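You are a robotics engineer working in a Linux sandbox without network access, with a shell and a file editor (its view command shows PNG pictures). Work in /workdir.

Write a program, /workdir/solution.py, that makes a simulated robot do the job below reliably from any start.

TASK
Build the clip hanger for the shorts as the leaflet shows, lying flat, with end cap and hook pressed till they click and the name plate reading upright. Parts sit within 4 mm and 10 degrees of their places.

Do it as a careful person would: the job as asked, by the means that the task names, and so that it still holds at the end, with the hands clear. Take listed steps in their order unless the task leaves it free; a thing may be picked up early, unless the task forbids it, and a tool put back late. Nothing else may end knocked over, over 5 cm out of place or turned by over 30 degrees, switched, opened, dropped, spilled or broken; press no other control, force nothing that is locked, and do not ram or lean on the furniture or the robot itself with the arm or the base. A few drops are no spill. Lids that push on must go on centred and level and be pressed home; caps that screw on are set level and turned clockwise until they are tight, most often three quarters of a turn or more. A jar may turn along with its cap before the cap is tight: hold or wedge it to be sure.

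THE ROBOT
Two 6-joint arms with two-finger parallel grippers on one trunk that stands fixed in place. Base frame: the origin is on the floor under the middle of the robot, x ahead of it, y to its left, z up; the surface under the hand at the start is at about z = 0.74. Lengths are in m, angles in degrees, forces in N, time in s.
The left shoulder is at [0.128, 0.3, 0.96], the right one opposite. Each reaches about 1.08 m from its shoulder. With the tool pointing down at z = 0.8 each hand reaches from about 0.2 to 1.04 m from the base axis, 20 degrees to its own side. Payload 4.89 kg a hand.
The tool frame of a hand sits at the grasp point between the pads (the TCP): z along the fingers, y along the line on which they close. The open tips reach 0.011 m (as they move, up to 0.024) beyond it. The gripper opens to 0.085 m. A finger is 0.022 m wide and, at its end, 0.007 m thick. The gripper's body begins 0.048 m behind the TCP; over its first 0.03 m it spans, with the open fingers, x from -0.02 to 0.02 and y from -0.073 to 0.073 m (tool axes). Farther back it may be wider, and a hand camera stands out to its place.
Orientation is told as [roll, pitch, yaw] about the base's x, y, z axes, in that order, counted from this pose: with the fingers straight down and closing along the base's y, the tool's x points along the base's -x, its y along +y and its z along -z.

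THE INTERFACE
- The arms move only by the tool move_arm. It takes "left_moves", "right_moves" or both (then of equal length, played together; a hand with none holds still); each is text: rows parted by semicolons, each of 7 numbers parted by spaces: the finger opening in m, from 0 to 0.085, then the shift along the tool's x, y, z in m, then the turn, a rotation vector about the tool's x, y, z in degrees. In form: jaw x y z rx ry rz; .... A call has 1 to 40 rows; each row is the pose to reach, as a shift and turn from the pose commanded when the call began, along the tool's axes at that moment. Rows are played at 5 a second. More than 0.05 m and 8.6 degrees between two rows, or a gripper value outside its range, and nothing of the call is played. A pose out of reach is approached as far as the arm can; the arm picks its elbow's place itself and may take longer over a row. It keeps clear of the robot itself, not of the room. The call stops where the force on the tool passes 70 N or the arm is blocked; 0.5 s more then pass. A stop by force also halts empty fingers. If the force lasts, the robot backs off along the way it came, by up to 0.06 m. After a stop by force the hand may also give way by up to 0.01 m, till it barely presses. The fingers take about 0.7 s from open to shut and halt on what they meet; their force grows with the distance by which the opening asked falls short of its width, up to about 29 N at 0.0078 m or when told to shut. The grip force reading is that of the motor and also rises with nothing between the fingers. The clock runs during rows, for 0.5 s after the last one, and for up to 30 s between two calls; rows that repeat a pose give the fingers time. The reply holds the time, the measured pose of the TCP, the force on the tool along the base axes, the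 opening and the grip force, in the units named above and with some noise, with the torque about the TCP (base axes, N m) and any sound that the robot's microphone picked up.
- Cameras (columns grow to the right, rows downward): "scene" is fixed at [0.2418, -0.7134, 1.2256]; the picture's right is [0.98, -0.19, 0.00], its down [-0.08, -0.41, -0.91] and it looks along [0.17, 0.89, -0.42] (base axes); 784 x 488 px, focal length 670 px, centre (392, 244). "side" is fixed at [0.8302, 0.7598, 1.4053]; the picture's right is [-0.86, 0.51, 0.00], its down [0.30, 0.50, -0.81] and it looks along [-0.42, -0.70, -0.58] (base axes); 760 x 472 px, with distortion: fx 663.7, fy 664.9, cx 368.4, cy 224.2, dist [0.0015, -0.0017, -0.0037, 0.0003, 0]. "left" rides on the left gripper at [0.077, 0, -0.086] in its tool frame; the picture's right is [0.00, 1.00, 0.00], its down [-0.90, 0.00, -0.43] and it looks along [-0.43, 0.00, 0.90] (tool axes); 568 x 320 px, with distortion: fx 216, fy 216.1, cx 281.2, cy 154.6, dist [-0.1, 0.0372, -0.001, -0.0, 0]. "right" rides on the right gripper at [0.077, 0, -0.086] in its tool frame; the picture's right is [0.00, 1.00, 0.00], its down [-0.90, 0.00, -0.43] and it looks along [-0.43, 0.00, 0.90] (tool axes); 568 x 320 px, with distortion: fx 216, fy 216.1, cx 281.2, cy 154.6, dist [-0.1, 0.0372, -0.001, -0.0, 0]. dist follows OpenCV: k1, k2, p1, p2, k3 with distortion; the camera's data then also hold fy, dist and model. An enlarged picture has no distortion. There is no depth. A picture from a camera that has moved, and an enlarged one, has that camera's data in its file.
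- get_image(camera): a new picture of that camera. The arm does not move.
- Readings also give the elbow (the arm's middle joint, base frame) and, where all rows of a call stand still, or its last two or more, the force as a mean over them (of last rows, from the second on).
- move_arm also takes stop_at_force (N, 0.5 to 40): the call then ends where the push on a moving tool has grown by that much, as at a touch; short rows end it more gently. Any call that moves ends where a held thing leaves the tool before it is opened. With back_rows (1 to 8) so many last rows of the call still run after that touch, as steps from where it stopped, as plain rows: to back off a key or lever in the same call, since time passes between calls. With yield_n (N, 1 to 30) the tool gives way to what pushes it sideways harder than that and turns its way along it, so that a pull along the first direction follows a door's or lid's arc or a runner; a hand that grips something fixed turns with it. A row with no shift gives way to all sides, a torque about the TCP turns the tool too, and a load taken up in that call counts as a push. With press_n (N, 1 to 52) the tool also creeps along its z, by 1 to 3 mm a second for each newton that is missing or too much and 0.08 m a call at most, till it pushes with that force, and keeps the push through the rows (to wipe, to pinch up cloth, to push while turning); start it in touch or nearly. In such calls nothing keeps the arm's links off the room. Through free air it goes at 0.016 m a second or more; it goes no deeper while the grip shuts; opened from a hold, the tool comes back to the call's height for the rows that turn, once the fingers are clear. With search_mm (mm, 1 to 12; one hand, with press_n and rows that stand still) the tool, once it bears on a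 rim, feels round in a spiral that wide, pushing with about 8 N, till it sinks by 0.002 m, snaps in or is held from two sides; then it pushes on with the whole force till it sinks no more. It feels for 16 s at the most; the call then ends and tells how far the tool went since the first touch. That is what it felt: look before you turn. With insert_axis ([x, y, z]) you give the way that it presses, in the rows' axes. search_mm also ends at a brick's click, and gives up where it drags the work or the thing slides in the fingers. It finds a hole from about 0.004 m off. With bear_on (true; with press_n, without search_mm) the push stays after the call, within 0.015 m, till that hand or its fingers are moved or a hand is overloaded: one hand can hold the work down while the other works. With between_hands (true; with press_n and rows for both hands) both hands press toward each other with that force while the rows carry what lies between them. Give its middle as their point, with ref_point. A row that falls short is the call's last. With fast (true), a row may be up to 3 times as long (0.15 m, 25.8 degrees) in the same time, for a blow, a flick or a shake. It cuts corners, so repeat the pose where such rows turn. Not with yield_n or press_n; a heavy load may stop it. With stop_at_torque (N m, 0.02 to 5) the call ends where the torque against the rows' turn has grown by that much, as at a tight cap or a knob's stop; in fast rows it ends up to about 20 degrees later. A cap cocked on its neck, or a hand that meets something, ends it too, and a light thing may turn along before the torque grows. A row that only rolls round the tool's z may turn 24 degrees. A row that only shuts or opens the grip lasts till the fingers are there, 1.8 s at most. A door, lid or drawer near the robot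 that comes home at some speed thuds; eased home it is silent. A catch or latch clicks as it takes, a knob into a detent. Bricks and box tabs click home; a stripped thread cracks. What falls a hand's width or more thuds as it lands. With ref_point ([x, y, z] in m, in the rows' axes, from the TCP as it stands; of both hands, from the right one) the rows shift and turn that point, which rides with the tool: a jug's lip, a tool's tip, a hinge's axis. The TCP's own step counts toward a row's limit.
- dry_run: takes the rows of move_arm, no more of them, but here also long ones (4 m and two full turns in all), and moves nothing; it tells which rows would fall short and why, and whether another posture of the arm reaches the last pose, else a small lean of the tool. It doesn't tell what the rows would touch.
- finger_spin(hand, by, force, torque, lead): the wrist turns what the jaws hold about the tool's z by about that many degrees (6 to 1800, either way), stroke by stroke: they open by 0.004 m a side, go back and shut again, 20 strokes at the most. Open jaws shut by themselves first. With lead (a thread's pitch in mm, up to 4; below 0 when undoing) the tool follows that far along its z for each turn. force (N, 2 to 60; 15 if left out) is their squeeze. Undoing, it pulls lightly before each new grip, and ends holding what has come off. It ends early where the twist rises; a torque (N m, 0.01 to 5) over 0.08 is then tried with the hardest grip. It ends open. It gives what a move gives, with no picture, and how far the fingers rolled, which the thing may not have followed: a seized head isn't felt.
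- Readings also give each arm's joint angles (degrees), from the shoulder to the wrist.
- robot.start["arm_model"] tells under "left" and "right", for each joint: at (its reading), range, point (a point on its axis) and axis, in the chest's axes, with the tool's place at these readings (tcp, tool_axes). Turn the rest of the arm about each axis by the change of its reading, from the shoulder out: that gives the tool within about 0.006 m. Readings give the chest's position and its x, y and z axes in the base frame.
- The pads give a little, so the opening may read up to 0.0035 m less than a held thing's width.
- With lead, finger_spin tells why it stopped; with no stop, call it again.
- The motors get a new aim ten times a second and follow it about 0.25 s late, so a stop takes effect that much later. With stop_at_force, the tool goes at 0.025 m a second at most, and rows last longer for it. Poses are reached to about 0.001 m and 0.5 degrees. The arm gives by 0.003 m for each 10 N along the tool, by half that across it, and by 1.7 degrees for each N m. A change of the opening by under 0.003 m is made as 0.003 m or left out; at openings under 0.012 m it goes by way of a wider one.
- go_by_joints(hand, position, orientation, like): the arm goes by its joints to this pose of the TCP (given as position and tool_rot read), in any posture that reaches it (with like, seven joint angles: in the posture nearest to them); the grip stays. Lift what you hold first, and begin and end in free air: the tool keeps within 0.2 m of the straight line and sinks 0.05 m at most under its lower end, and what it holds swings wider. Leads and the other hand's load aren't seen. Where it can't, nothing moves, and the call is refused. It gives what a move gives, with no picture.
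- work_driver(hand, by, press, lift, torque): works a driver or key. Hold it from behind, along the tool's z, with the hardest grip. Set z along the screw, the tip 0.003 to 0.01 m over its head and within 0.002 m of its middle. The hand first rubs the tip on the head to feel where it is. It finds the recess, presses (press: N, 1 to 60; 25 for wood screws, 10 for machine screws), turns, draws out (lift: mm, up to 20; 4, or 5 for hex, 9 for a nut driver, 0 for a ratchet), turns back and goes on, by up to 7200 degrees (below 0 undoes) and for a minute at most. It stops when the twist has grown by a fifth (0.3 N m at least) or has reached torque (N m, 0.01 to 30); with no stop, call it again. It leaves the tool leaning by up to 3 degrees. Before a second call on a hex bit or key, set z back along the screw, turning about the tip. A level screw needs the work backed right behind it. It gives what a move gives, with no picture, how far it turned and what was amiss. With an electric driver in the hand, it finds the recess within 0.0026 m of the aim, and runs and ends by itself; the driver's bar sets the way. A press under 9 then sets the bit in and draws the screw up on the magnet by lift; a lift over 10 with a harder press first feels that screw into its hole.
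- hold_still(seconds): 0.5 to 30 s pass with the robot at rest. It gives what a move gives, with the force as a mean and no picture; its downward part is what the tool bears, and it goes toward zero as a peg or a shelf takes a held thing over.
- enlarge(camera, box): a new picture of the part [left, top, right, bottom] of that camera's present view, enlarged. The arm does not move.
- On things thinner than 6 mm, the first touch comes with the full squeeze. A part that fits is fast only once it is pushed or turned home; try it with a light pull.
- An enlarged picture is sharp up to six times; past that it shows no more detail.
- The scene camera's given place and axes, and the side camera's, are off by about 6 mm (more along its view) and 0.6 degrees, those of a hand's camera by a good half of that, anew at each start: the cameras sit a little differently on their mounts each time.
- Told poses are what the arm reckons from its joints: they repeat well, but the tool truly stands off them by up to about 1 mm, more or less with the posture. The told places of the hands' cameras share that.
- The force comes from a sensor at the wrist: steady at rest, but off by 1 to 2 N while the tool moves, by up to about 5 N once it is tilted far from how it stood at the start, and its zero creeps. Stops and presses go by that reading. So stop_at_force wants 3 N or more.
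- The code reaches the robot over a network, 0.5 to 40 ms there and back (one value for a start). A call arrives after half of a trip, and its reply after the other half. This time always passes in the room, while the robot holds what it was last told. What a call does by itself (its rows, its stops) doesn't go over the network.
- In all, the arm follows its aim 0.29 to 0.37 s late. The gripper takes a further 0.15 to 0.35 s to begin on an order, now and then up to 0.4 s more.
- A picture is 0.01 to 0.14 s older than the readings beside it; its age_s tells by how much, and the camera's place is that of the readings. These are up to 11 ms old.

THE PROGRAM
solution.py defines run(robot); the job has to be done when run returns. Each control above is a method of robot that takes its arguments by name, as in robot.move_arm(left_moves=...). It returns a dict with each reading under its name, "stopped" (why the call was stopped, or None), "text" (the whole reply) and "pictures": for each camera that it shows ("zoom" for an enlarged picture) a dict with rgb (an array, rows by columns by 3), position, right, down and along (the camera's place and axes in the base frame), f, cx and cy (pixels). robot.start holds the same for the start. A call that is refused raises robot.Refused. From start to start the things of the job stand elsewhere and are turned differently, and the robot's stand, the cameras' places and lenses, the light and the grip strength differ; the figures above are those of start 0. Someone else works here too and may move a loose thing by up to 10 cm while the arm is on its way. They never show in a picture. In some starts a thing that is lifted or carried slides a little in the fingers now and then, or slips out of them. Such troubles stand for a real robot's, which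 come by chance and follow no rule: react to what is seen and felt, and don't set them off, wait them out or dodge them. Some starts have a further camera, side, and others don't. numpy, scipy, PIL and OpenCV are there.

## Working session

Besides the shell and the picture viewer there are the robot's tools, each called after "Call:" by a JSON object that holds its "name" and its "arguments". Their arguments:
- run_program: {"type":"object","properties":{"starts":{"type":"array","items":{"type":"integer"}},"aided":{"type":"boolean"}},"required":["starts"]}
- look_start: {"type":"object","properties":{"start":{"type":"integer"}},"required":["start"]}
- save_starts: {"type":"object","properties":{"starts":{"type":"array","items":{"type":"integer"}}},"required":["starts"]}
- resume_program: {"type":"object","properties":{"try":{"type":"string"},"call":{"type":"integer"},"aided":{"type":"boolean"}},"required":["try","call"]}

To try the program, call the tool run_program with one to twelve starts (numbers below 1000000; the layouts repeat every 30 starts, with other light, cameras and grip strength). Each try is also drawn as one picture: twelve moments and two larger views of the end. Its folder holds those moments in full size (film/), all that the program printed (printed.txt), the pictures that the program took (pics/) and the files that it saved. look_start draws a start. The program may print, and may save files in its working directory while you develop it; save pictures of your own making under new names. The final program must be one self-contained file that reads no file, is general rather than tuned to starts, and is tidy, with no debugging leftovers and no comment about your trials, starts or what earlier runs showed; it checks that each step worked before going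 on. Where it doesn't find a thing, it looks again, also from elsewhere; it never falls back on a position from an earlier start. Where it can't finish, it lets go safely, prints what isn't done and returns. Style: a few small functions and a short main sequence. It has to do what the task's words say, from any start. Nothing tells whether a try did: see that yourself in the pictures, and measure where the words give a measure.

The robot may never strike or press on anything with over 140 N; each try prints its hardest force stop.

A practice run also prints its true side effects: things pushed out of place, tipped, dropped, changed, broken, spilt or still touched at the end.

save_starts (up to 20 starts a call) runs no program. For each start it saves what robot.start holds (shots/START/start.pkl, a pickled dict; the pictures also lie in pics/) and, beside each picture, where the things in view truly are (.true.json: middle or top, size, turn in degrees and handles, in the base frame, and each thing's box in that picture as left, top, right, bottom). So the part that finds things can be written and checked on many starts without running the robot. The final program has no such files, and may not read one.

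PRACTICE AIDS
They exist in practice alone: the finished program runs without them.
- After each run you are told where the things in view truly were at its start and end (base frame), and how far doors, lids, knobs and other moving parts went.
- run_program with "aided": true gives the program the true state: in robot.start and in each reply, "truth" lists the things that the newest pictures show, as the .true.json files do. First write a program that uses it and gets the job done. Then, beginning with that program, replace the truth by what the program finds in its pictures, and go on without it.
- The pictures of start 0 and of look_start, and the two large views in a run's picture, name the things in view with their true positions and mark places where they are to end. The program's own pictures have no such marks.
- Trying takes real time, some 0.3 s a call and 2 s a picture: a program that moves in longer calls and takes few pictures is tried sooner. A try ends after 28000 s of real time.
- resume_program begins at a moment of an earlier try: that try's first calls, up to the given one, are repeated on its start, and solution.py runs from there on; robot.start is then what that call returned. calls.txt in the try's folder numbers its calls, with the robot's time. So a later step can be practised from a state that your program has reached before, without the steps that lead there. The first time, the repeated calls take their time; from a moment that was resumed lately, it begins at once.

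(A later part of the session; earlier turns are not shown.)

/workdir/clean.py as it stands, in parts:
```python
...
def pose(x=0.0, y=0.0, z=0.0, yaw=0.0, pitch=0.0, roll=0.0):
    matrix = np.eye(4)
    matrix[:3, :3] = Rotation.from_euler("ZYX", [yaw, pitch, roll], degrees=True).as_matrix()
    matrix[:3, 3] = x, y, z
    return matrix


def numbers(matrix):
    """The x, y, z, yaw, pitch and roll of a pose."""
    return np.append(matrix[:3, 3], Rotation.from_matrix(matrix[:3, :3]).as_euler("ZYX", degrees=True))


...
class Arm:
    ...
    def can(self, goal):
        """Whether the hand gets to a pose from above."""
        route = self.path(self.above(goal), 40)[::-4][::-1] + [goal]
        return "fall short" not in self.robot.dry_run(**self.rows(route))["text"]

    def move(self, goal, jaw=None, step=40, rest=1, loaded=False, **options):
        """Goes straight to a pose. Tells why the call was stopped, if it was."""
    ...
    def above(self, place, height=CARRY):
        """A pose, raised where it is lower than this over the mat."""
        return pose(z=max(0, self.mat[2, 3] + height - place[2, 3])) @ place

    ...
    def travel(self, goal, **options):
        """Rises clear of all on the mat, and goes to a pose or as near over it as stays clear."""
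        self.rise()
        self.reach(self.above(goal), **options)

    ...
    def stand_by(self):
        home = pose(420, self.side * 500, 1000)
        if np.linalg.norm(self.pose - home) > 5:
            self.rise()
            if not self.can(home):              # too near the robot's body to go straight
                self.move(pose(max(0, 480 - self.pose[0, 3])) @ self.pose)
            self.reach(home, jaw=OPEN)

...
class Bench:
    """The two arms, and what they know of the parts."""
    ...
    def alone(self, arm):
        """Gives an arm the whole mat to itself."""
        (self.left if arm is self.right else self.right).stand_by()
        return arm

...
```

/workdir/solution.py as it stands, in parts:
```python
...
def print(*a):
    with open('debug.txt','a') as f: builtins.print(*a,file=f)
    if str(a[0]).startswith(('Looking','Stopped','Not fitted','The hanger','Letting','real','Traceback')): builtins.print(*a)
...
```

```bash
cd /workdir; cp solution.py /tmp/harness.py; cat > /tmp/t.py <<'E'

np.set_printoptions(suppress=True, precision=1)
def run(robot):
    b=Bench(robot)
    for arm in b.arms:
        s=arm.side
        b.alone(arm)
        arm.mat=pose(428,-18,745.7)
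        for start,hand in ((pose(431,146*s,782,0,11),pose(374.2,150.2*s,755.7,-47*s,-35)),(pose(400,270*s,800,0,0),pose(262,280*s,749,-85*s,0)),(pose(400,200*s,800,0,0),pose(300,220*s,755,0,-35))):
            try:
                arm.travel(start)
                print(arm.name,'can',arm.can(hand))
                arm.move(arm.above(hand)); arm.move(pose(z=20)@hand,step=5,stop_at_force=5)
                print('at',numbers(arm.pose),'home ok',arm.can(pose(420,s*500,1000)))
                arm.stand_by()
            except Trouble as t: print('T',t)
            print('end',numbers(arm.pose))
E
cat clean.py /tmp/t.py > solution.py; python3 -c "import solution"
```

```text
(no output)
```

Call:
{"name": "run_program", "arguments": {"starts": [221], "aided": true}}

```text
start 221: the program ran to its end; ended at 63 s after 47 calls; force stops 0; side effects: none; picture: runs/041_start221/film.png
truly, at the start (base frame, m): waistband clip middle [0.382, 0.187, 0.754], turned 4.0 degrees; waistband clip middle [0.55, -0.209, 0.754], turned 134.0 degrees; non-slip sleeve middle [0.317, 0.01, 0.754], turned 179.0 degrees; hanger rod middle [0.262, -0.04, 0.759], turned -180.0 degrees; size cube middle [0.41, -0.26, 0.754], turned -90.0 degrees; name plate middle [0.36, -0.274, 0.752], turned 155.0 degrees; rod end cap middle [0.322, 0.23, 0.753], turned 90.0 degrees; swivel hook middle [0.534, 0.22, 0.756], turned -90.0 degrees; wooden hanger frame middle [0.44, -0.02, 0.754], turned -90.0 degrees; clip hanger leaflet middle [0.762, 0.039, 0.873], turned -92.0 degrees; green project board middle [0.432, -0.02, 0.75], turned -90.0 degrees
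truly, at the end (base frame, m): waistband clip middle [0.382, 0.187, 0.754], turned 4.0 degrees; waistband clip middle [0.55, -0.209, 0.754], turned 134.0 degrees; non-slip sleeve middle [0.317, 0.01, 0.754], turned 179.0 degrees; hanger rod middle [0.262, -0.04, 0.759], turned -180.0 degrees; size cube middle [0.41, -0.26, 0.754], turned -90.0 degrees; name plate middle [0.36, -0.274, 0.752], turned 155.0 degrees; rod end cap middle [0.322, 0.23, 0.753], turned 90.0 degrees; swivel hook middle [0.534, 0.22, 0.756], turned -90.0 degrees
left can False
at [377.3 149.6 776.1 -44.6 -32.6  -0.1] home ok False
end [419.7 500.  999.9   0.   -0.   -0. ]
left can False
at [282.2 279.2 779.3 -72.7  -0.1   0.3] home ok True
end [420.2 499.9 999.7   0.    0.    0. ]
left can False
at [338.2 211.7 785.2   0.  -21.4  -0.2] home ok True
end [ 420.   500.  1000.1   -0.     0.1    0. ]
right can False
at [ 377.2 -150.1  776.1   44.4  -32.5    0.2] home ok False
end [ 419.8 -499.8  999.7    0.    -0.1    0.1]
right can False
at [ 282.3 -279.5  778.7   73.1    0.     0.1] home ok True
end [ 419.5 -499.8 1000.2    0.    -0.1    0. ]
right can False
at [ 338.5 -211.9  784.9    0.1  -21.4   -0.3] home ok False
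end [ 419.8 -500.1  999.9    0.    -0.1    0. ]
```

```bash
cd /workdir; cp /tmp/harness.py solution.py; python3 -c "import solution"
```

```text
(no output)
```

Call:
{"name": "run_program", "arguments": {"starts": [221,227,217,210,212,218,225,213,215,216,219,229], "aided": true}}

```text
start 221: the program ran to its end; ended at 226 s after 144 calls; force stops 0; side effects: none; picture: runs/042_start221/film.png
truly, at the start (base frame, m): waistband clip middle [0.382, 0.187, 0.754], turned 4.0 degrees; waistband clip middle [0.55, -0.209, 0.754], turned 134.0 degrees; non-slip sleeve middle [0.317, 0.01, 0.754], turned 179.0 degrees; hanger rod middle [0.262, -0.04, 0.759], turned -180.0 degrees; size cube middle [0.41, -0.26, 0.754], turned -90.0 degrees; name plate middle [0.36, -0.274, 0.752], turned 155.0 degrees; rod end cap middle [0.322, 0.23, 0.753], turned 90.0 degrees; swivel hook middle [0.534, 0.22, 0.756], turned -90.0 degrees; wooden hanger frame middle [0.44, -0.02, 0.754], turned -90.0 degrees; clip hanger leaflet middle [0.762, 0.039, 0.873], turned -92.0 degrees; green project board middle [0.432, -0.02, 0.75], turned -90.0 degrees
truly, at the end (base frame, m): waistband clip middle [0.382, 0.15, 0.757], turned -150.0 degrees; waistband clip middle [0.39, -0.143, 0.754], turned -90.0 degrees; non-slip sleeve middle [0.399, -0.02, 0.754], turned 179.0 degrees; hanger rod middle [0.262, -0.04, 0.759], turned -180.0 degrees; size cube middle [0.41, -0.26, 0.754], turned -90.0 degrees; name plate middle [0.36, -0.274, 0.752], turned 155.0 degrees; rod end cap middle [0.322, 0.23, 0.753], turned 90.0 degrees; swivel hook middle [0.534, 0.22, 0.756], turned -90.0 degrees; green project board middle [0.432, -0.02, 0.75], turned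 -90.0 degrees; wooden hanger frame middle [0.44, -0.021, 0.754], turned -90.0 degrees; clip hanger leaflet middle [0.762, 0.039, 0.873], turned -92.0 degrees
drop left clip
Looking again: the left hand lost its load
Looking again: the left hand did not get where it should: out of reach
Looking again: the left hand did not get where it should: out of reach
Looking again: the left hand did not get where it should: out of reach
Looking again: the left hand did not get where it should: out of reach
Looking again: the left hand did not get where it should: out of reach
Looking again: the left hand did not get where it should: out of reach
Looking again: the left hand did not get where it should: out of reach
Looking again: the left hand did not get where it should: out of reach
Looking again: the left hand did not get where it should: out of reach
Looking again: the left hand did not get where it should: out of reach
Looking again: the left hand did not get where it should: out of reach
Not fitted: sleeve, right clip, left clip, rod, end cap, cube, hook, name plate
real 326 moves 97 pics 32

start 227: the program ran to its end; ended at 766 s after 451 calls; force stops 0; side effects: none; picture: runs/042_start227/film.png
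truly, at the start (base frame, m): waistband clip middle [0.348, 0.126, 0.754], turned -42.0 degrees; waistband clip middle [0.564, -0.364, 0.754], turned 138.0 degrees; non-slip sleeve middle [0.367, -0.04, 0.754], turned -179.0 degrees; hanger rod middle [0.312, -0.09, 0.759], turned -180.0 degrees; size cube middle [0.46, -0.31, 0.754], turned -90.0 degrees; name plate middle [0.453, -0.247, 0.752], turned -169.0 degrees; rod end cap middle [0.372, 0.18, 0.753], turned 90.0 degrees; swivel hook middle [0.584, 0.17, 0.756], turned -90.0 degrees; clip hanger leaflet middle [0.802, -0.121, 0.873], turned -91.0 degrees; wooden hanger frame middle [0.49, -0.07, 0.754], turned -90.0 degrees; green project board middle [0.482, -0.07, 0.75], turned -90.0 degrees
truly, at the end (base frame, m): waistband clip middle [0.439, 0.049, 0.754], turned -90.0 degrees; waistband clip middle [0.438, -0.195, 0.754], turned -90.0 degrees; non-slip sleeve middle [0.448, -0.073, 0.754], turned -8.0 degrees; hanger rod middle [0.449, -0.075, 0.753], turned 180.0 degrees; size cube middle [0.548, -0.072, 0.754], turned 90.0 degrees; name plate middle [0.51, -0.072, 0.763], turned -90.0 degrees; rod end cap middle [0.45, 0.091, 0.753], turned 69.0 degrees; swivel hook middle [0.58, -0.073, 0.754], turned -90.0 degrees; blue denim shorts middle [0.517, 0.82, 0.745], its own corners (two of the hem, then the upper outer ends) [[0.755, 1.136, 0.753], [0.754, 0.504, 0.748], [0.276, 0.622, 0.747], [0.276, 1.015, 0.757]], the middle of its top edge [0.275, 0.82, 0.744], 100% lying open
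drop right clip
Looking again: the right hand lost its load
drop left clip
Looking again: the left hand lost its load
drop rod
Looking again: the right hand lost its load
drop cube
Looking again: the right hand lost its load
drop name plate
Looking again: the right hand lost its load
The hanger is built.
real 1130 moves 309 pics 92

start 217: the program ran to its end; ended at 629 s after 446 calls; force stops 0; side effects: none; picture: runs/042_start217/film.png
truly, at the start (base frame, m): waistband clip middle [0.54, 0.152, 0.754], turned 136.0 degrees; waistband clip middle [0.269, -0.271, 0.754], turned -5.0 degrees; non-slip sleeve middle [0.317, 0.06, 0.754], turned -177.0 degrees; hanger rod middle [0.262, 0.01, 0.759], turned -180.0 degrees; size cube middle [0.41, -0.21, 0.754], turned -90.0 degrees; name plate middle [0.352, -0.168, 0.752], turned 95.0 degrees; rod end cap middle [0.322, 0.28, 0.753], turned 90.0 degrees; swivel hook middle [0.534, 0.27, 0.756], turned -90.0 degrees; clip hanger leaflet middle [0.767, 0.038, 0.873], turned -90.0 degrees; wooden hanger frame middle [0.44, 0.03, 0.754], turned -90.0 degrees; green project board middle [0.432, 0.03, 0.75], turned -90.0 degrees
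truly, at the end (base frame, m): waistband clip middle [0.387, 0.149, 0.754], turned 90.0 degrees; waistband clip middle [0.388, -0.095, 0.754], turned -90.0 degrees; non-slip sleeve middle [0.398, 0.027, 0.754], turned -9.0 degrees; hanger rod middle [0.398, 0.024, 0.753], turned -180.0 degrees; size cube middle [0.497, 0.028, 0.754], turned 90.0 degrees; name plate middle [0.46, 0.027, 0.763], turned -89.0 degrees; rod end cap middle [0.397, 0.19, 0.753], turned -180.0 degrees; swivel hook middle [0.53, 0.028, 0.754], turned -90.0 degrees
drop right clip
Looking again: the right hand lost its load
drop left clip
Looking again: the left hand lost its load
The hanger is built.
real 1042 moves 262 pics 70

start 210: the program ran to its end; ended at 790 s after 483 calls; force stops 0; side effects: none; picture: runs/042_start210/film.png
truly, at the start (base frame, m): waistband clip middle [0.373, 0.288, 0.754], turned -162.0 degrees; waistband clip middle [0.226, -0.075, 0.754], turned 176.0 degrees; non-slip sleeve middle [0.317, 0.11, 0.754], turned 178.0 degrees; hanger rod middle [0.262, 0.061, 0.759], turned -180.0 degrees; size cube middle [0.41, -0.16, 0.754], turned -90.0 degrees; name plate middle [0.577, -0.215, 0.752], turned 149.0 degrees; rod end cap middle [0.322, 0.33, 0.753], turned 90.0 degrees; swivel hook middle [0.534, 0.32, 0.756], turned -90.0 degrees; clip hanger leaflet middle [0.771, 0.079, 0.873], turned -87.0 degrees; wooden hanger frame middle [0.44, 0.08, 0.754], turned -90.0 degrees; green project board middle [0.432, 0.08, 0.75], turned -90.0 degrees
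truly, at the end (base frame, m): waistband clip middle [0.391, 0.205, 0.754], turned -91.0 degrees; waistband clip middle [0.389, -0.04, 0.754], turned -90.0 degrees; non-slip sleeve middle [0.4, 0.082, 0.754], turned -6.0 degrees; hanger rod middle [0.4, 0.079, 0.753], turned 180.0 degrees; size cube middle [0.499, 0.082, 0.754], turned -91.0 degrees; name plate middle [0.462, 0.082, 0.763], turned -90.0 degrees; rod end cap middle [0.402, 0.245, 0.753], turned 0.0 degrees; swivel hook middle [0.532, 0.08, 0.754], turned -91.0 degrees
drop sleeve
Looking again: the right hand lost its load
drop right clip
Looking again: the right hand lost its load
Looking again: the left hand lost its load
drop rod
Looking again: the right hand lost its load
Looking again: the right clip is off its place
drop hook
Looking again: the left hand lost its load
Looking again: the right hand lost its load
The hanger is built.
real 1281 moves 322 pics 107

start 212: the program ran to its end; ended at 594 s after 343 calls; force stops 0; side effects: none; picture: runs/042_start212/film.png
truly, at the start (base frame, m): waistband clip middle [0.305, 0.305, 0.754], turned -8.0 degrees; waistband clip middle [0.659, -0.159, 0.754], turned -40.0 degrees; non-slip sleeve middle [0.367, 0.06, 0.754], turned 176.0 degrees; hanger rod middle [0.312, 0.01, 0.759], turned -180.0 degrees; size cube middle [0.46, -0.21, 0.754], turned -90.0 degrees; name plate middle [0.476, -0.159, 0.752], turned 9.0 degrees; rod end cap middle [0.372, 0.28, 0.753], turned 90.0 degrees; swivel hook middle [0.584, 0.27, 0.756], turned -90.0 degrees; wooden hanger frame middle [0.49, 0.03, 0.754], turned -90.0 degrees; green project board middle [0.482, 0.03, 0.75], turned -90.0 degrees; clip hanger leaflet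 middle [0.812, 0.032, 0.873], turned -90.0 degrees
truly, at the end (base frame, m): waistband clip middle [0.438, 0.15, 0.754], turned -90.0 degrees; waistband clip middle [0.437, -0.094, 0.754], turned -90.0 degrees; non-slip sleeve middle [0.448, 0.028, 0.754], turned -6.0 degrees; hanger rod middle [0.449, 0.026, 0.753], turned 180.0 degrees; size cube middle [0.547, 0.028, 0.754], turned 90.0 degrees; name plate middle [0.511, 0.029, 0.763], turned -90.0 degrees; rod end cap middle [0.449, 0.192, 0.753], turned 0.0 degrees; swivel hook middle [0.58, 0.028, 0.754], turned -90.0 degrees
drop left clip
Looking again: the left hand lost its load
drop hook
Looking again: the left hand lost its load
The hanger is built.
real 962 moves 244 pics 66

start 218: the program ran to its end; ended at 648 s after 378 calls; force stops 0; side effects: none; picture: runs/042_start218/film.png
truly, at the start (base frame, m): waistband clip middle [0.321, 0.245, 0.754], turned 78.0 degrees; waistband clip middle [0.518, -0.263, 0.754], turned 106.0 degrees; non-slip sleeve middle [0.367, 0.06, 0.754], turned -179.0 degrees; hanger rod middle [0.312, 0.01, 0.759], turned -180.0 degrees; size cube middle [0.46, -0.21, 0.754], turned -90.0 degrees; name plate middle [0.643, -0.174, 0.752], turned 15.0 degrees; rod end cap middle [0.372, 0.28, 0.753], turned 90.0 degrees; swivel hook middle [0.584, 0.27, 0.756], turned -90.0 degrees; clip hanger leaflet middle [0.813, 0.061, 0.873], turned -89.0 degrees; wooden hanger frame middle [0.49, 0.03, 0.754], turned -90.0 degrees; green project board middle [0.482, 0.03, 0.75], turned -90.0 degrees
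truly, at the end (base frame, m): waistband clip middle [0.438, 0.151, 0.754], turned -90.0 degrees; waistband clip middle [0.438, -0.094, 0.754], turned -90.0 degrees; non-slip sleeve middle [0.448, 0.028, 0.754], turned -6.0 degrees; hanger rod middle [0.448, 0.025, 0.753], turned -180.0 degrees; size cube middle [0.547, 0.028, 0.754], turned 90.0 degrees; name plate middle [0.51, 0.028, 0.763], turned -90.0 degrees; rod end cap middle [0.449, 0.191, 0.753], turned 0.0 degrees; swivel hook middle [0.58, 0.027, 0.754], turned -90.0 degrees
Looking again: the sleeve is not where it was
drop sleeve
Looking again: the left hand lost its load
drop right clip
Looking again: the right hand lost its load
drop end cap
Looking again: the left hand lost its load
The hanger is built.
real 1064 moves 262 pics 76

start 225: the program ran to its end; ended at 1168 s after 676 calls; force stops 0; side effects: none; picture: runs/042_start225/film.png
truly, at the start (base frame, m): waistband clip middle [0.777, 0.271, 0.754], turned 175.0 degrees; waistband clip middle [0.666, -0.352, 0.754], turned -76.0 degrees; non-slip sleeve middle [0.567, -0.04, 0.754], turned 180.0 degrees; hanger rod middle [0.512, -0.089, 0.759], turned -180.0 degrees; size cube middle [0.66, -0.31, 0.754], turned -90.0 degrees; name plate middle [0.593, -0.352, 0.752], turned 132.0 degrees; rod end cap middle [0.572, 0.18, 0.753], turned 90.0 degrees; swivel hook middle [0.784, 0.17, 0.756], turned -90.0 degrees; wooden hanger frame middle [0.69, -0.07, 0.754], turned -90.0 degrees; green project board middle [0.682, -0.07, 0.75], turned -90.0 degrees
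truly, at the end (base frame, m): waistband clip middle [0.636, 0.05, 0.754], turned -89.0 degrees; waistband clip middle [0.64, -0.194, 0.754], turned 91.0 degrees; non-slip sleeve middle [0.648, -0.072, 0.754], turned -8.0 degrees; hanger rod middle [0.649, -0.075, 0.753], turned -179.0 degrees; size cube middle [0.748, -0.07, 0.754], turned 91.0 degrees; name plate middle [0.71, -0.071, 0.763], turned -89.0 degrees; rod end cap middle [0.646, 0.091, 0.753], turned -179.0 degrees; swivel hook middle [0.78, -0.07, 0.754], turned -89.0 degrees
Looking again: the right clip is not where it was
drop right clip
Looking again: the right hand lost its load
drop left clip
Looking again: the left hand lost its load
drop rod
Looking again: the right hand lost its load
Looking again: the right clip is off its place
Looking again: the right hand missed its grip
Looking again: the right hand missed its grip
Looking again: the right hand missed its grip
Looking again: the right hand did not get where it should: out of reach
Looking again: the rod is not where it was
drop cube
Looking again: the right hand lost its load
drop name plate
Looking again: the right hand lost its load
The hanger is built.
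real 1705 moves 451 pics 145

start 213: the program ran to its end; ended at 626 s after 370 calls; force stops 0; side effects: none; picture: runs/042_start213/film.png
truly, at the start (base frame, m): waistband clip middle [0.65, 0.167, 0.754], turned -15.0 degrees; waistband clip middle [0.513, -0.199, 0.754], turned -33.0 degrees; non-slip sleeve middle [0.367, 0.06, 0.754], turned -176.0 degrees; hanger rod middle [0.312, 0.01, 0.759], turned -180.0 degrees; size cube middle [0.46, -0.21, 0.754], turned -90.0 degrees; name plate middle [0.507, -0.305, 0.752], turned 16.0 degrees; rod end cap middle [0.372, 0.28, 0.753], turned 90.0 degrees; swivel hook middle [0.584, 0.27, 0.756], turned -90.0 degrees; wooden hanger frame middle [0.49, 0.03, 0.754], turned -90.0 degrees; green project board middle [0.482, 0.03, 0.75], turned -90.0 degrees; clip hanger leaflet middle [0.825, 0.029, 0.873], turned -94.0 degrees
truly, at the end (base frame, m): waistband clip middle [0.437, 0.15, 0.754], turned -90.0 degrees; waistband clip middle [0.438, -0.094, 0.754], turned -90.0 degrees; non-slip sleeve middle [0.448, 0.028, 0.754], turned -5.0 degrees; hanger rod middle [0.448, 0.025, 0.753], turned -180.0 degrees; size cube middle [0.547, 0.028, 0.754], turned -90.0 degrees; name plate middle [0.51, 0.028, 0.763], turned -90.0 degrees; rod end cap middle [0.448, 0.191, 0.753], turned 3.0 degrees; swivel hook middle [0.58, 0.027, 0.754], turned -90.0 degrees
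drop sleeve
Looking again: the right hand lost its load
Looking again: the right clip is not where it was
drop right clip
Looking again: the right hand lost its load
Looking again: the left hand lost its load
The hanger is built.
real 1040 moves 255 pics 76

start 215: the program ran to its end; ended at 565 s after 338 calls; force stops 0; side effects: none; picture: runs/042_start215/film.png
truly, at the start (base frame, m): waistband clip middle [0.599, 0.293, 0.754], turned 57.0 degrees; waistband clip middle [0.524, -0.229, 0.754], turned -53.0 degrees; non-slip sleeve middle [0.317, 0.01, 0.754], turned 172.0 degrees; hanger rod middle [0.262, -0.04, 0.759], turned -180.0 degrees; size cube middle [0.41, -0.26, 0.754], turned -90.0 degrees; name plate middle [0.602, -0.178, 0.752], turned -139.0 degrees; rod end cap middle [0.322, 0.23, 0.753], turned 90.0 degrees; swivel hook middle [0.534, 0.22, 0.756], turned -90.0 degrees; clip hanger leaflet middle [0.766, -0.021, 0.873], turned -91.0 degrees; wooden hanger frame middle [0.44, -0.02, 0.754], turned -90.0 degrees; green project board middle [0.432, -0.02, 0.75], turned -90.0 degrees
truly, at the end (base frame, m): waistband clip middle [0.388, 0.1, 0.754], turned -90.0 degrees; waistband clip middle [0.388, -0.145, 0.754], turned -90.0 degrees; non-slip sleeve middle [0.398, -0.023, 0.754], turned -8.0 degrees; hanger rod middle [0.399, -0.026, 0.753], turned -180.0 degrees; size cube middle [0.497, -0.023, 0.754], turned -90.0 degrees; name plate middle [0.461, -0.024, 0.763], turned -90.0 degrees; rod end cap middle [0.399, 0.14, 0.753], turned 0.0 degrees; swivel hook middle [0.53, -0.024, 0.754], turned -90.0 degrees
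drop rod
Looking again: the right hand lost its load
drop name plate
Looking again: the right hand lost its load
The hanger is built.
real 942 moves 238 pics 68

start 216: the program ran to its end; ended at 1408 s after 893 calls; force stops 0; side effects: none; picture: runs/042_start216/film.png
truly, at the start (base frame, m): waistband clip middle [0.558, 0.253, 0.754], turned 164.0 degrees; waistband clip middle [0.595, -0.259, 0.754], turned -26.0 degrees; non-slip sleeve middle [0.367, -0.04, 0.754], turned 172.0 degrees; hanger rod middle [0.312, -0.09, 0.759], turned -180.0 degrees; size cube middle [0.46, -0.31, 0.754], turned -90.0 degrees; name plate middle [0.665, -0.249, 0.752], turned 79.0 degrees; rod end cap middle [0.372, 0.18, 0.753], turned 90.0 degrees; swivel hook middle [0.584, 0.17, 0.756], turned -90.0 degrees; wooden hanger frame middle [0.49, -0.07, 0.754], turned -90.0 degrees; green project board middle [0.482, -0.07, 0.75], turned -90.0 degrees; clip hanger leaflet middle [0.823, -0.101, 0.873], turned -94.0 degrees
truly, at the end (base frame, m): waistband clip middle [0.496, 0.08, 0.754], turned -115.0 degrees; waistband clip middle [0.393, -0.143, 0.754], turned -115.0 degrees; non-slip sleeve middle [0.454, -0.035, 0.754], turned 172.0 degrees; hanger rod middle [0.31, -0.088, 0.759], turned -180.0 degrees; size cube middle [0.46, -0.31, 0.754], turned -90.0 degrees; name plate middle [0.665, -0.249, 0.752], turned 79.0 degrees; rod end cap middle [0.372, 0.18, 0.753], turned 90.0 degrees; swivel hook middle [0.584, 0.17, 0.756], turned -90.0 degrees; blue denim shorts middle [0.517, 0.82, 0.745], its own corners (two of the hem, then the upper outer ends) [[0.755, 1.136, 0.753], [0.754, 0.504, 0.748], [0.276, 0.622, 0.747],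 [0.276, 1.015, 0.757]], the middle of its top edge [0.275, 0.82, 0.744], 100% lying open
drop right clip
Looking again: the part does not go in
Looking again: the part does not go in
Looking again: the part does not go in
Looking again: the right hand did not get where it should: out of reach
Looking again: the right hand did not get where it should: out of reach
Looking again: the right hand did not get where it should: out of reach
Looking again: the right hand did not get where it should: out of reach
Looking again: the left clip is off its place
Looking again: the right hand did not get where it should: out of reach
Looking again: the right hand did not get where it should: out of reach
Looking again: the right hand did not get where it should: out of reach
Looking again: the right hand did not get where it should: out of reach
Looking again: the right hand did not get where it should: out of reach
Not fitted: sleeve, right clip, left clip, rod, end cap, cube, hook, name plate
real 2054 moves 658 pics 166

start 219: the program ran to its end; ended at 1015 s after 605 calls; force stops 0; side effects: none; picture: runs/042_start219/film.png
truly, at the start (base frame, m): waistband clip middle [0.55, 0.283, 0.754], turned -57.0 degrees; waistband clip middle [0.547, -0.007, 0.754], turned -38.0 degrees; non-slip sleeve middle [0.317, 0.01, 0.754], turned 168.0 degrees; hanger rod middle [0.262, -0.04, 0.759], turned -180.0 degrees; size cube middle [0.41, -0.26, 0.754], turned -90.0 degrees; name plate middle [0.344, -0.24, 0.752], turned -121.0 degrees; rod end cap middle [0.322, 0.23, 0.753], turned 90.0 degrees; swivel hook middle [0.534, 0.22, 0.756], turned -90.0 degrees; clip hanger leaflet middle [0.761, -0.087, 0.873], turned -90.0 degrees; wooden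 hanger frame middle [0.44, -0.02, 0.754], turned -90.0 degrees; green project board middle [0.432, -0.02, 0.75], turned -90.0 degrees
truly, at the end (base frame, m): waistband clip middle [0.389, 0.103, 0.754], turned -91.0 degrees; waistband clip middle [0.386, -0.141, 0.754], turned 89.0 degrees; non-slip sleeve middle [0.398, -0.019, 0.754], turned -8.0 degrees; hanger rod middle [0.398, -0.022, 0.753], turned 180.0 degrees; size cube middle [0.497, -0.02, 0.754], turned -124.0 degrees; name plate middle [0.46, -0.02, 0.763], turned -91.0 degrees; rod end cap middle [0.4, 0.144, 0.753], turned 179.0 degrees; swivel hook middle [0.53, -0.021, 0.754], turned -91.0 degrees
drop sleeve
Looking again: the right hand lost its load
drop right clip
Looking again: the right hand lost its load
Looking again: the left clip is not where it was
drop left clip
Looking again: the left hand lost its load
Looking again: the left clip is off its place
drop cube
Looking again: the right hand lost its load
drop hook
Looking again: the left hand lost its load
drop name plate
Looking again: the right hand lost its load
The hanger is built.
real 1589 moves 407 pics 125

start 229: the program ran to its end; ended at 800 s after 472 calls; force stops 0; side effects: none; picture: runs/042_start229/film.png
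truly, at the start (base frame, m): waistband clip middle [0.664, 0.126, 0.754], turned 175.0 degrees; waistband clip middle [0.59, -0.294, 0.754], turned -68.0 degrees; non-slip sleeve middle [0.367, 0.01, 0.754], turned -176.0 degrees; hanger rod middle [0.312, -0.04, 0.759], turned -180.0 degrees; size cube middle [0.46, -0.26, 0.754], turned -90.0 degrees; name plate middle [0.428, -0.317, 0.752], turned -47.0 degrees; rod end cap middle [0.372, 0.23, 0.753], turned 90.0 degrees; swivel hook middle [0.584, 0.22, 0.756], turned -90.0 degrees; clip hanger leaflet middle [0.819, 0.023, 0.873], turned -93.0 degrees; wooden hanger frame middle [0.49, -0.02, 0.754], turned -90.0 degrees; green project board middle [0.482, -0.02, 0.75], turned -90.0 degrees
truly, at the end (base frame, m): waistband clip middle [0.438, 0.102, 0.754], turned -91.0 degrees; waistband clip middle [0.436, -0.143, 0.754], turned -91.0 degrees; non-slip sleeve middle [0.447, -0.021, 0.754], turned -9.0 degrees; hanger rod middle [0.447, -0.024, 0.753], turned 180.0 degrees; size cube middle [0.546, -0.022, 0.754], turned -91.0 degrees; name plate middle [0.509, -0.022, 0.763], turned -91.0 degrees; rod end cap middle [0.449, 0.142, 0.753], turned 0.0 degrees; swivel hook middle [0.579, -0.023, 0.754], turned -91.0 degrees
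drop right clip
Looking again: the right hand lost its load
Looking again: the right clip is not where it was
drop left clip
Looking again: the left hand lost its load
drop hook
Looking again: the left hand lost its load
drop name plate
Looking again: the right hand lost its load
The hanger is built.
real 1192 moves 325 pics 94
```

```bash
cd /workdir; grep -v "   survey" runs/042_start221/debug.txt | cut -c1-330 | sed -n '22,60p'; tail -50 runs/042_start221/calls.txt | cut -c1-200 | head -30
```

```text
  find left clip (left) pic 24 sc 0.97 ag 0.69 [382.  187.5 753.4  94.3  -0.   -0. ] 0.97 | true [382. 187. 754.] yaw 4.0 tilt 0 z [746. 762.] | seat err 
      t150 left [383.2 170.5 748.4  94.3  -0.   -0. ] err [-0.07  0.34  0.11  0.01  0.2  -0.2 ] F [-0.1  0.3  0.4] T [-0.04 -0.02  0.  ] w 32.5  
      t151 left [383.2 170.5 748.4  94.3  -0.   -0. ] err [ 0.03  0.43  0.01  0.01 -0.3   0.  ] F [-0.2  0.2  0.7] T [-0.04 -0.02  0.  ] w 22.0  
DROP left clip at 0.68 [375.5 122.3 775.3  27.   -0.   -0. ]
Looking again: the left hand lost its load
survey  t=136/162
set_in left clip t=175/170
  find frame (left) pic 29 sc 0.89 ag 1.00 [440.2 -19.9 753.4   0.   -0.   -0. ] 0.90 | true [440. -21. 754.] yaw -90.0 tilt 90 z [746. 762.] | seat err 
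  find left clip (left) pic 30 sc 0.46 ag 0.14 TIPPED [380.8 151.1 753.4  24.8   0.    0. ] 0.24 | true [381. 150. 757.] yaw -105.0 tilt 90 z [746. 768.] | seat err 
lay_aside left clip t=184/191
  find left clip (left) pic 31 sc 0.46 ag 0.14 TIPPED [381.5 149.4 753.4  38.8   0.   -0. ] 0.24 | true [381. 150. 757.] yaw -105.0 tilt 90 z [746. 768.] | seat err 
      t198 left [381.5 149.4 755.4 -51.2 -35.   -0. ] err [0.44 0.83 0.37 0.78 0.4  0.45] F [-0.1 -1.1 -0.7] T [ 0.03 -0.02  0.07] w 68.0  
      t201 left [381.5 149.4 755.4 -51.2 -35.   -0. ] err [0.35 0.4  0.68 0.54 0.4  0.17] F [ 0.  -0.6 -0.7] T [-0.03 -0.02  0.05] w 59.5  
   AUDIT t202 left [381.5 149.5 785.6 -51.  -34.9  -0.1] err [-10.2   0.4 -14.9   0.4   0.3   0.1] F [-0.3 -1.2 -1.4] T [ 0.   -0.06  0.08] {} lay_aside/reach | 't: 201.8\nleft_position: [0.3733, 0.1602, 0.7873]\nleft_tool_rot: [-0.2, -34.6, -50.5]\nleft_force: [-0.3, -1.2, -1.4]\nleft'
Looking again: the left hand did not get where it should: out of reach
   AUDIT t204 left [381.5 149.5 775.4 -51.  -34.9  -0.1] err [-4.2  0.4 -6.5  0.4  0.3  0.1] F [-0.3 -1.1 -1.3] T [-0.01 -0.06  0.07] {} travel/reach | 't: 203.6\nleft_position: [0.3734, 0.1601, 0.7874]\nleft_tool_rot: [-0.2, -34.6, -50.5]\nleft_force: [-0.3, -1.1, -1.3]\nleft'
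   AUDIT t204 left [381.5 149.5 763.6 -51.  -34.9  -0.1] err [2.2 0.4 2.3 0.4 0.3 0.1] F [-0.4 -1.3 -1.1] T [ 0.04 -0.07  0.09] {'step': 5, 'stop_at_force': 5} lower/reach | 't: 204.5\nleft_position: [0.3736, 0.1599, 0.7865]\nleft_tool_rot: [-0.2, -34.6, -50.5]\nleft_force: [-0.4, -1.3, -1.1]\nleft'
      t204 left [381.5 149.5 763.6 -51.  -34.9  -0.1] err [2.24 0.42 2.25 0.37 0.28 0.12] F [-0.4 -1.3 -1.1] T [ 0.04 -0.07  0.09] w 59.5  
survey  t=184/207
Looking again: the left hand did not get where it should: out of reach
survey  t=184/209
Looking again: the left hand did not get where it should: out of reach
survey  t=184/211
Looking again: the left hand did not get where it should: out of reach
survey  t=184/212
Looking again: the left hand did not get where it should: out of reach
survey  t=184/214
Looking again: the left hand did not get where it should: out of reach
survey  t=184/216
Looking again: the left hand did not get where it should: out of reach
survey  t=184/218
Looking again: the left hand did not get where it should: out of reach
survey  t=184/220
Looking again: the left hand did not get where it should: out of reach
survey  t=184/222
Looking again: the left hand did not get where it should: out of reach
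survey  t=184/223
Looking again: the left hand did not get where it should: out of reach
Not fitted: sleeve, right clip, left clip, rod, end cap, cube, hook, name plate
95 165.1 s move_arm
96 165.1 s enlarge
97 167.4 s move_arm
98 167.4 s enlarge
99 167.4 s dry_run
100 170.3 s move_arm
101 172.8 s move_arm
102 172.8 s enlarge
103 175.2 s move_arm
104 175.2 s enlarge
105 182.0 s dry_run
106 184.5 s move_arm
107 188.4 s move_arm
108 188.4 s enlarge
109 191.0 s move_arm
110 191.0 s enlarge
111 191.6 s dry_run
112 192.9 s move_arm
113 192.9 s enlarge
114 193.6 s dry_run
115 196.6 s move_arm
116 198.4 s move_arm
117 200.7 s move_arm
118 201.8 s move_arm
119 202.7 s move_arm
120 203.6 s move_arm
121 204.5 s move_arm
122 206.2 s move_arm
123 207.1 s move_arm
124 208.0 s move_arm
```

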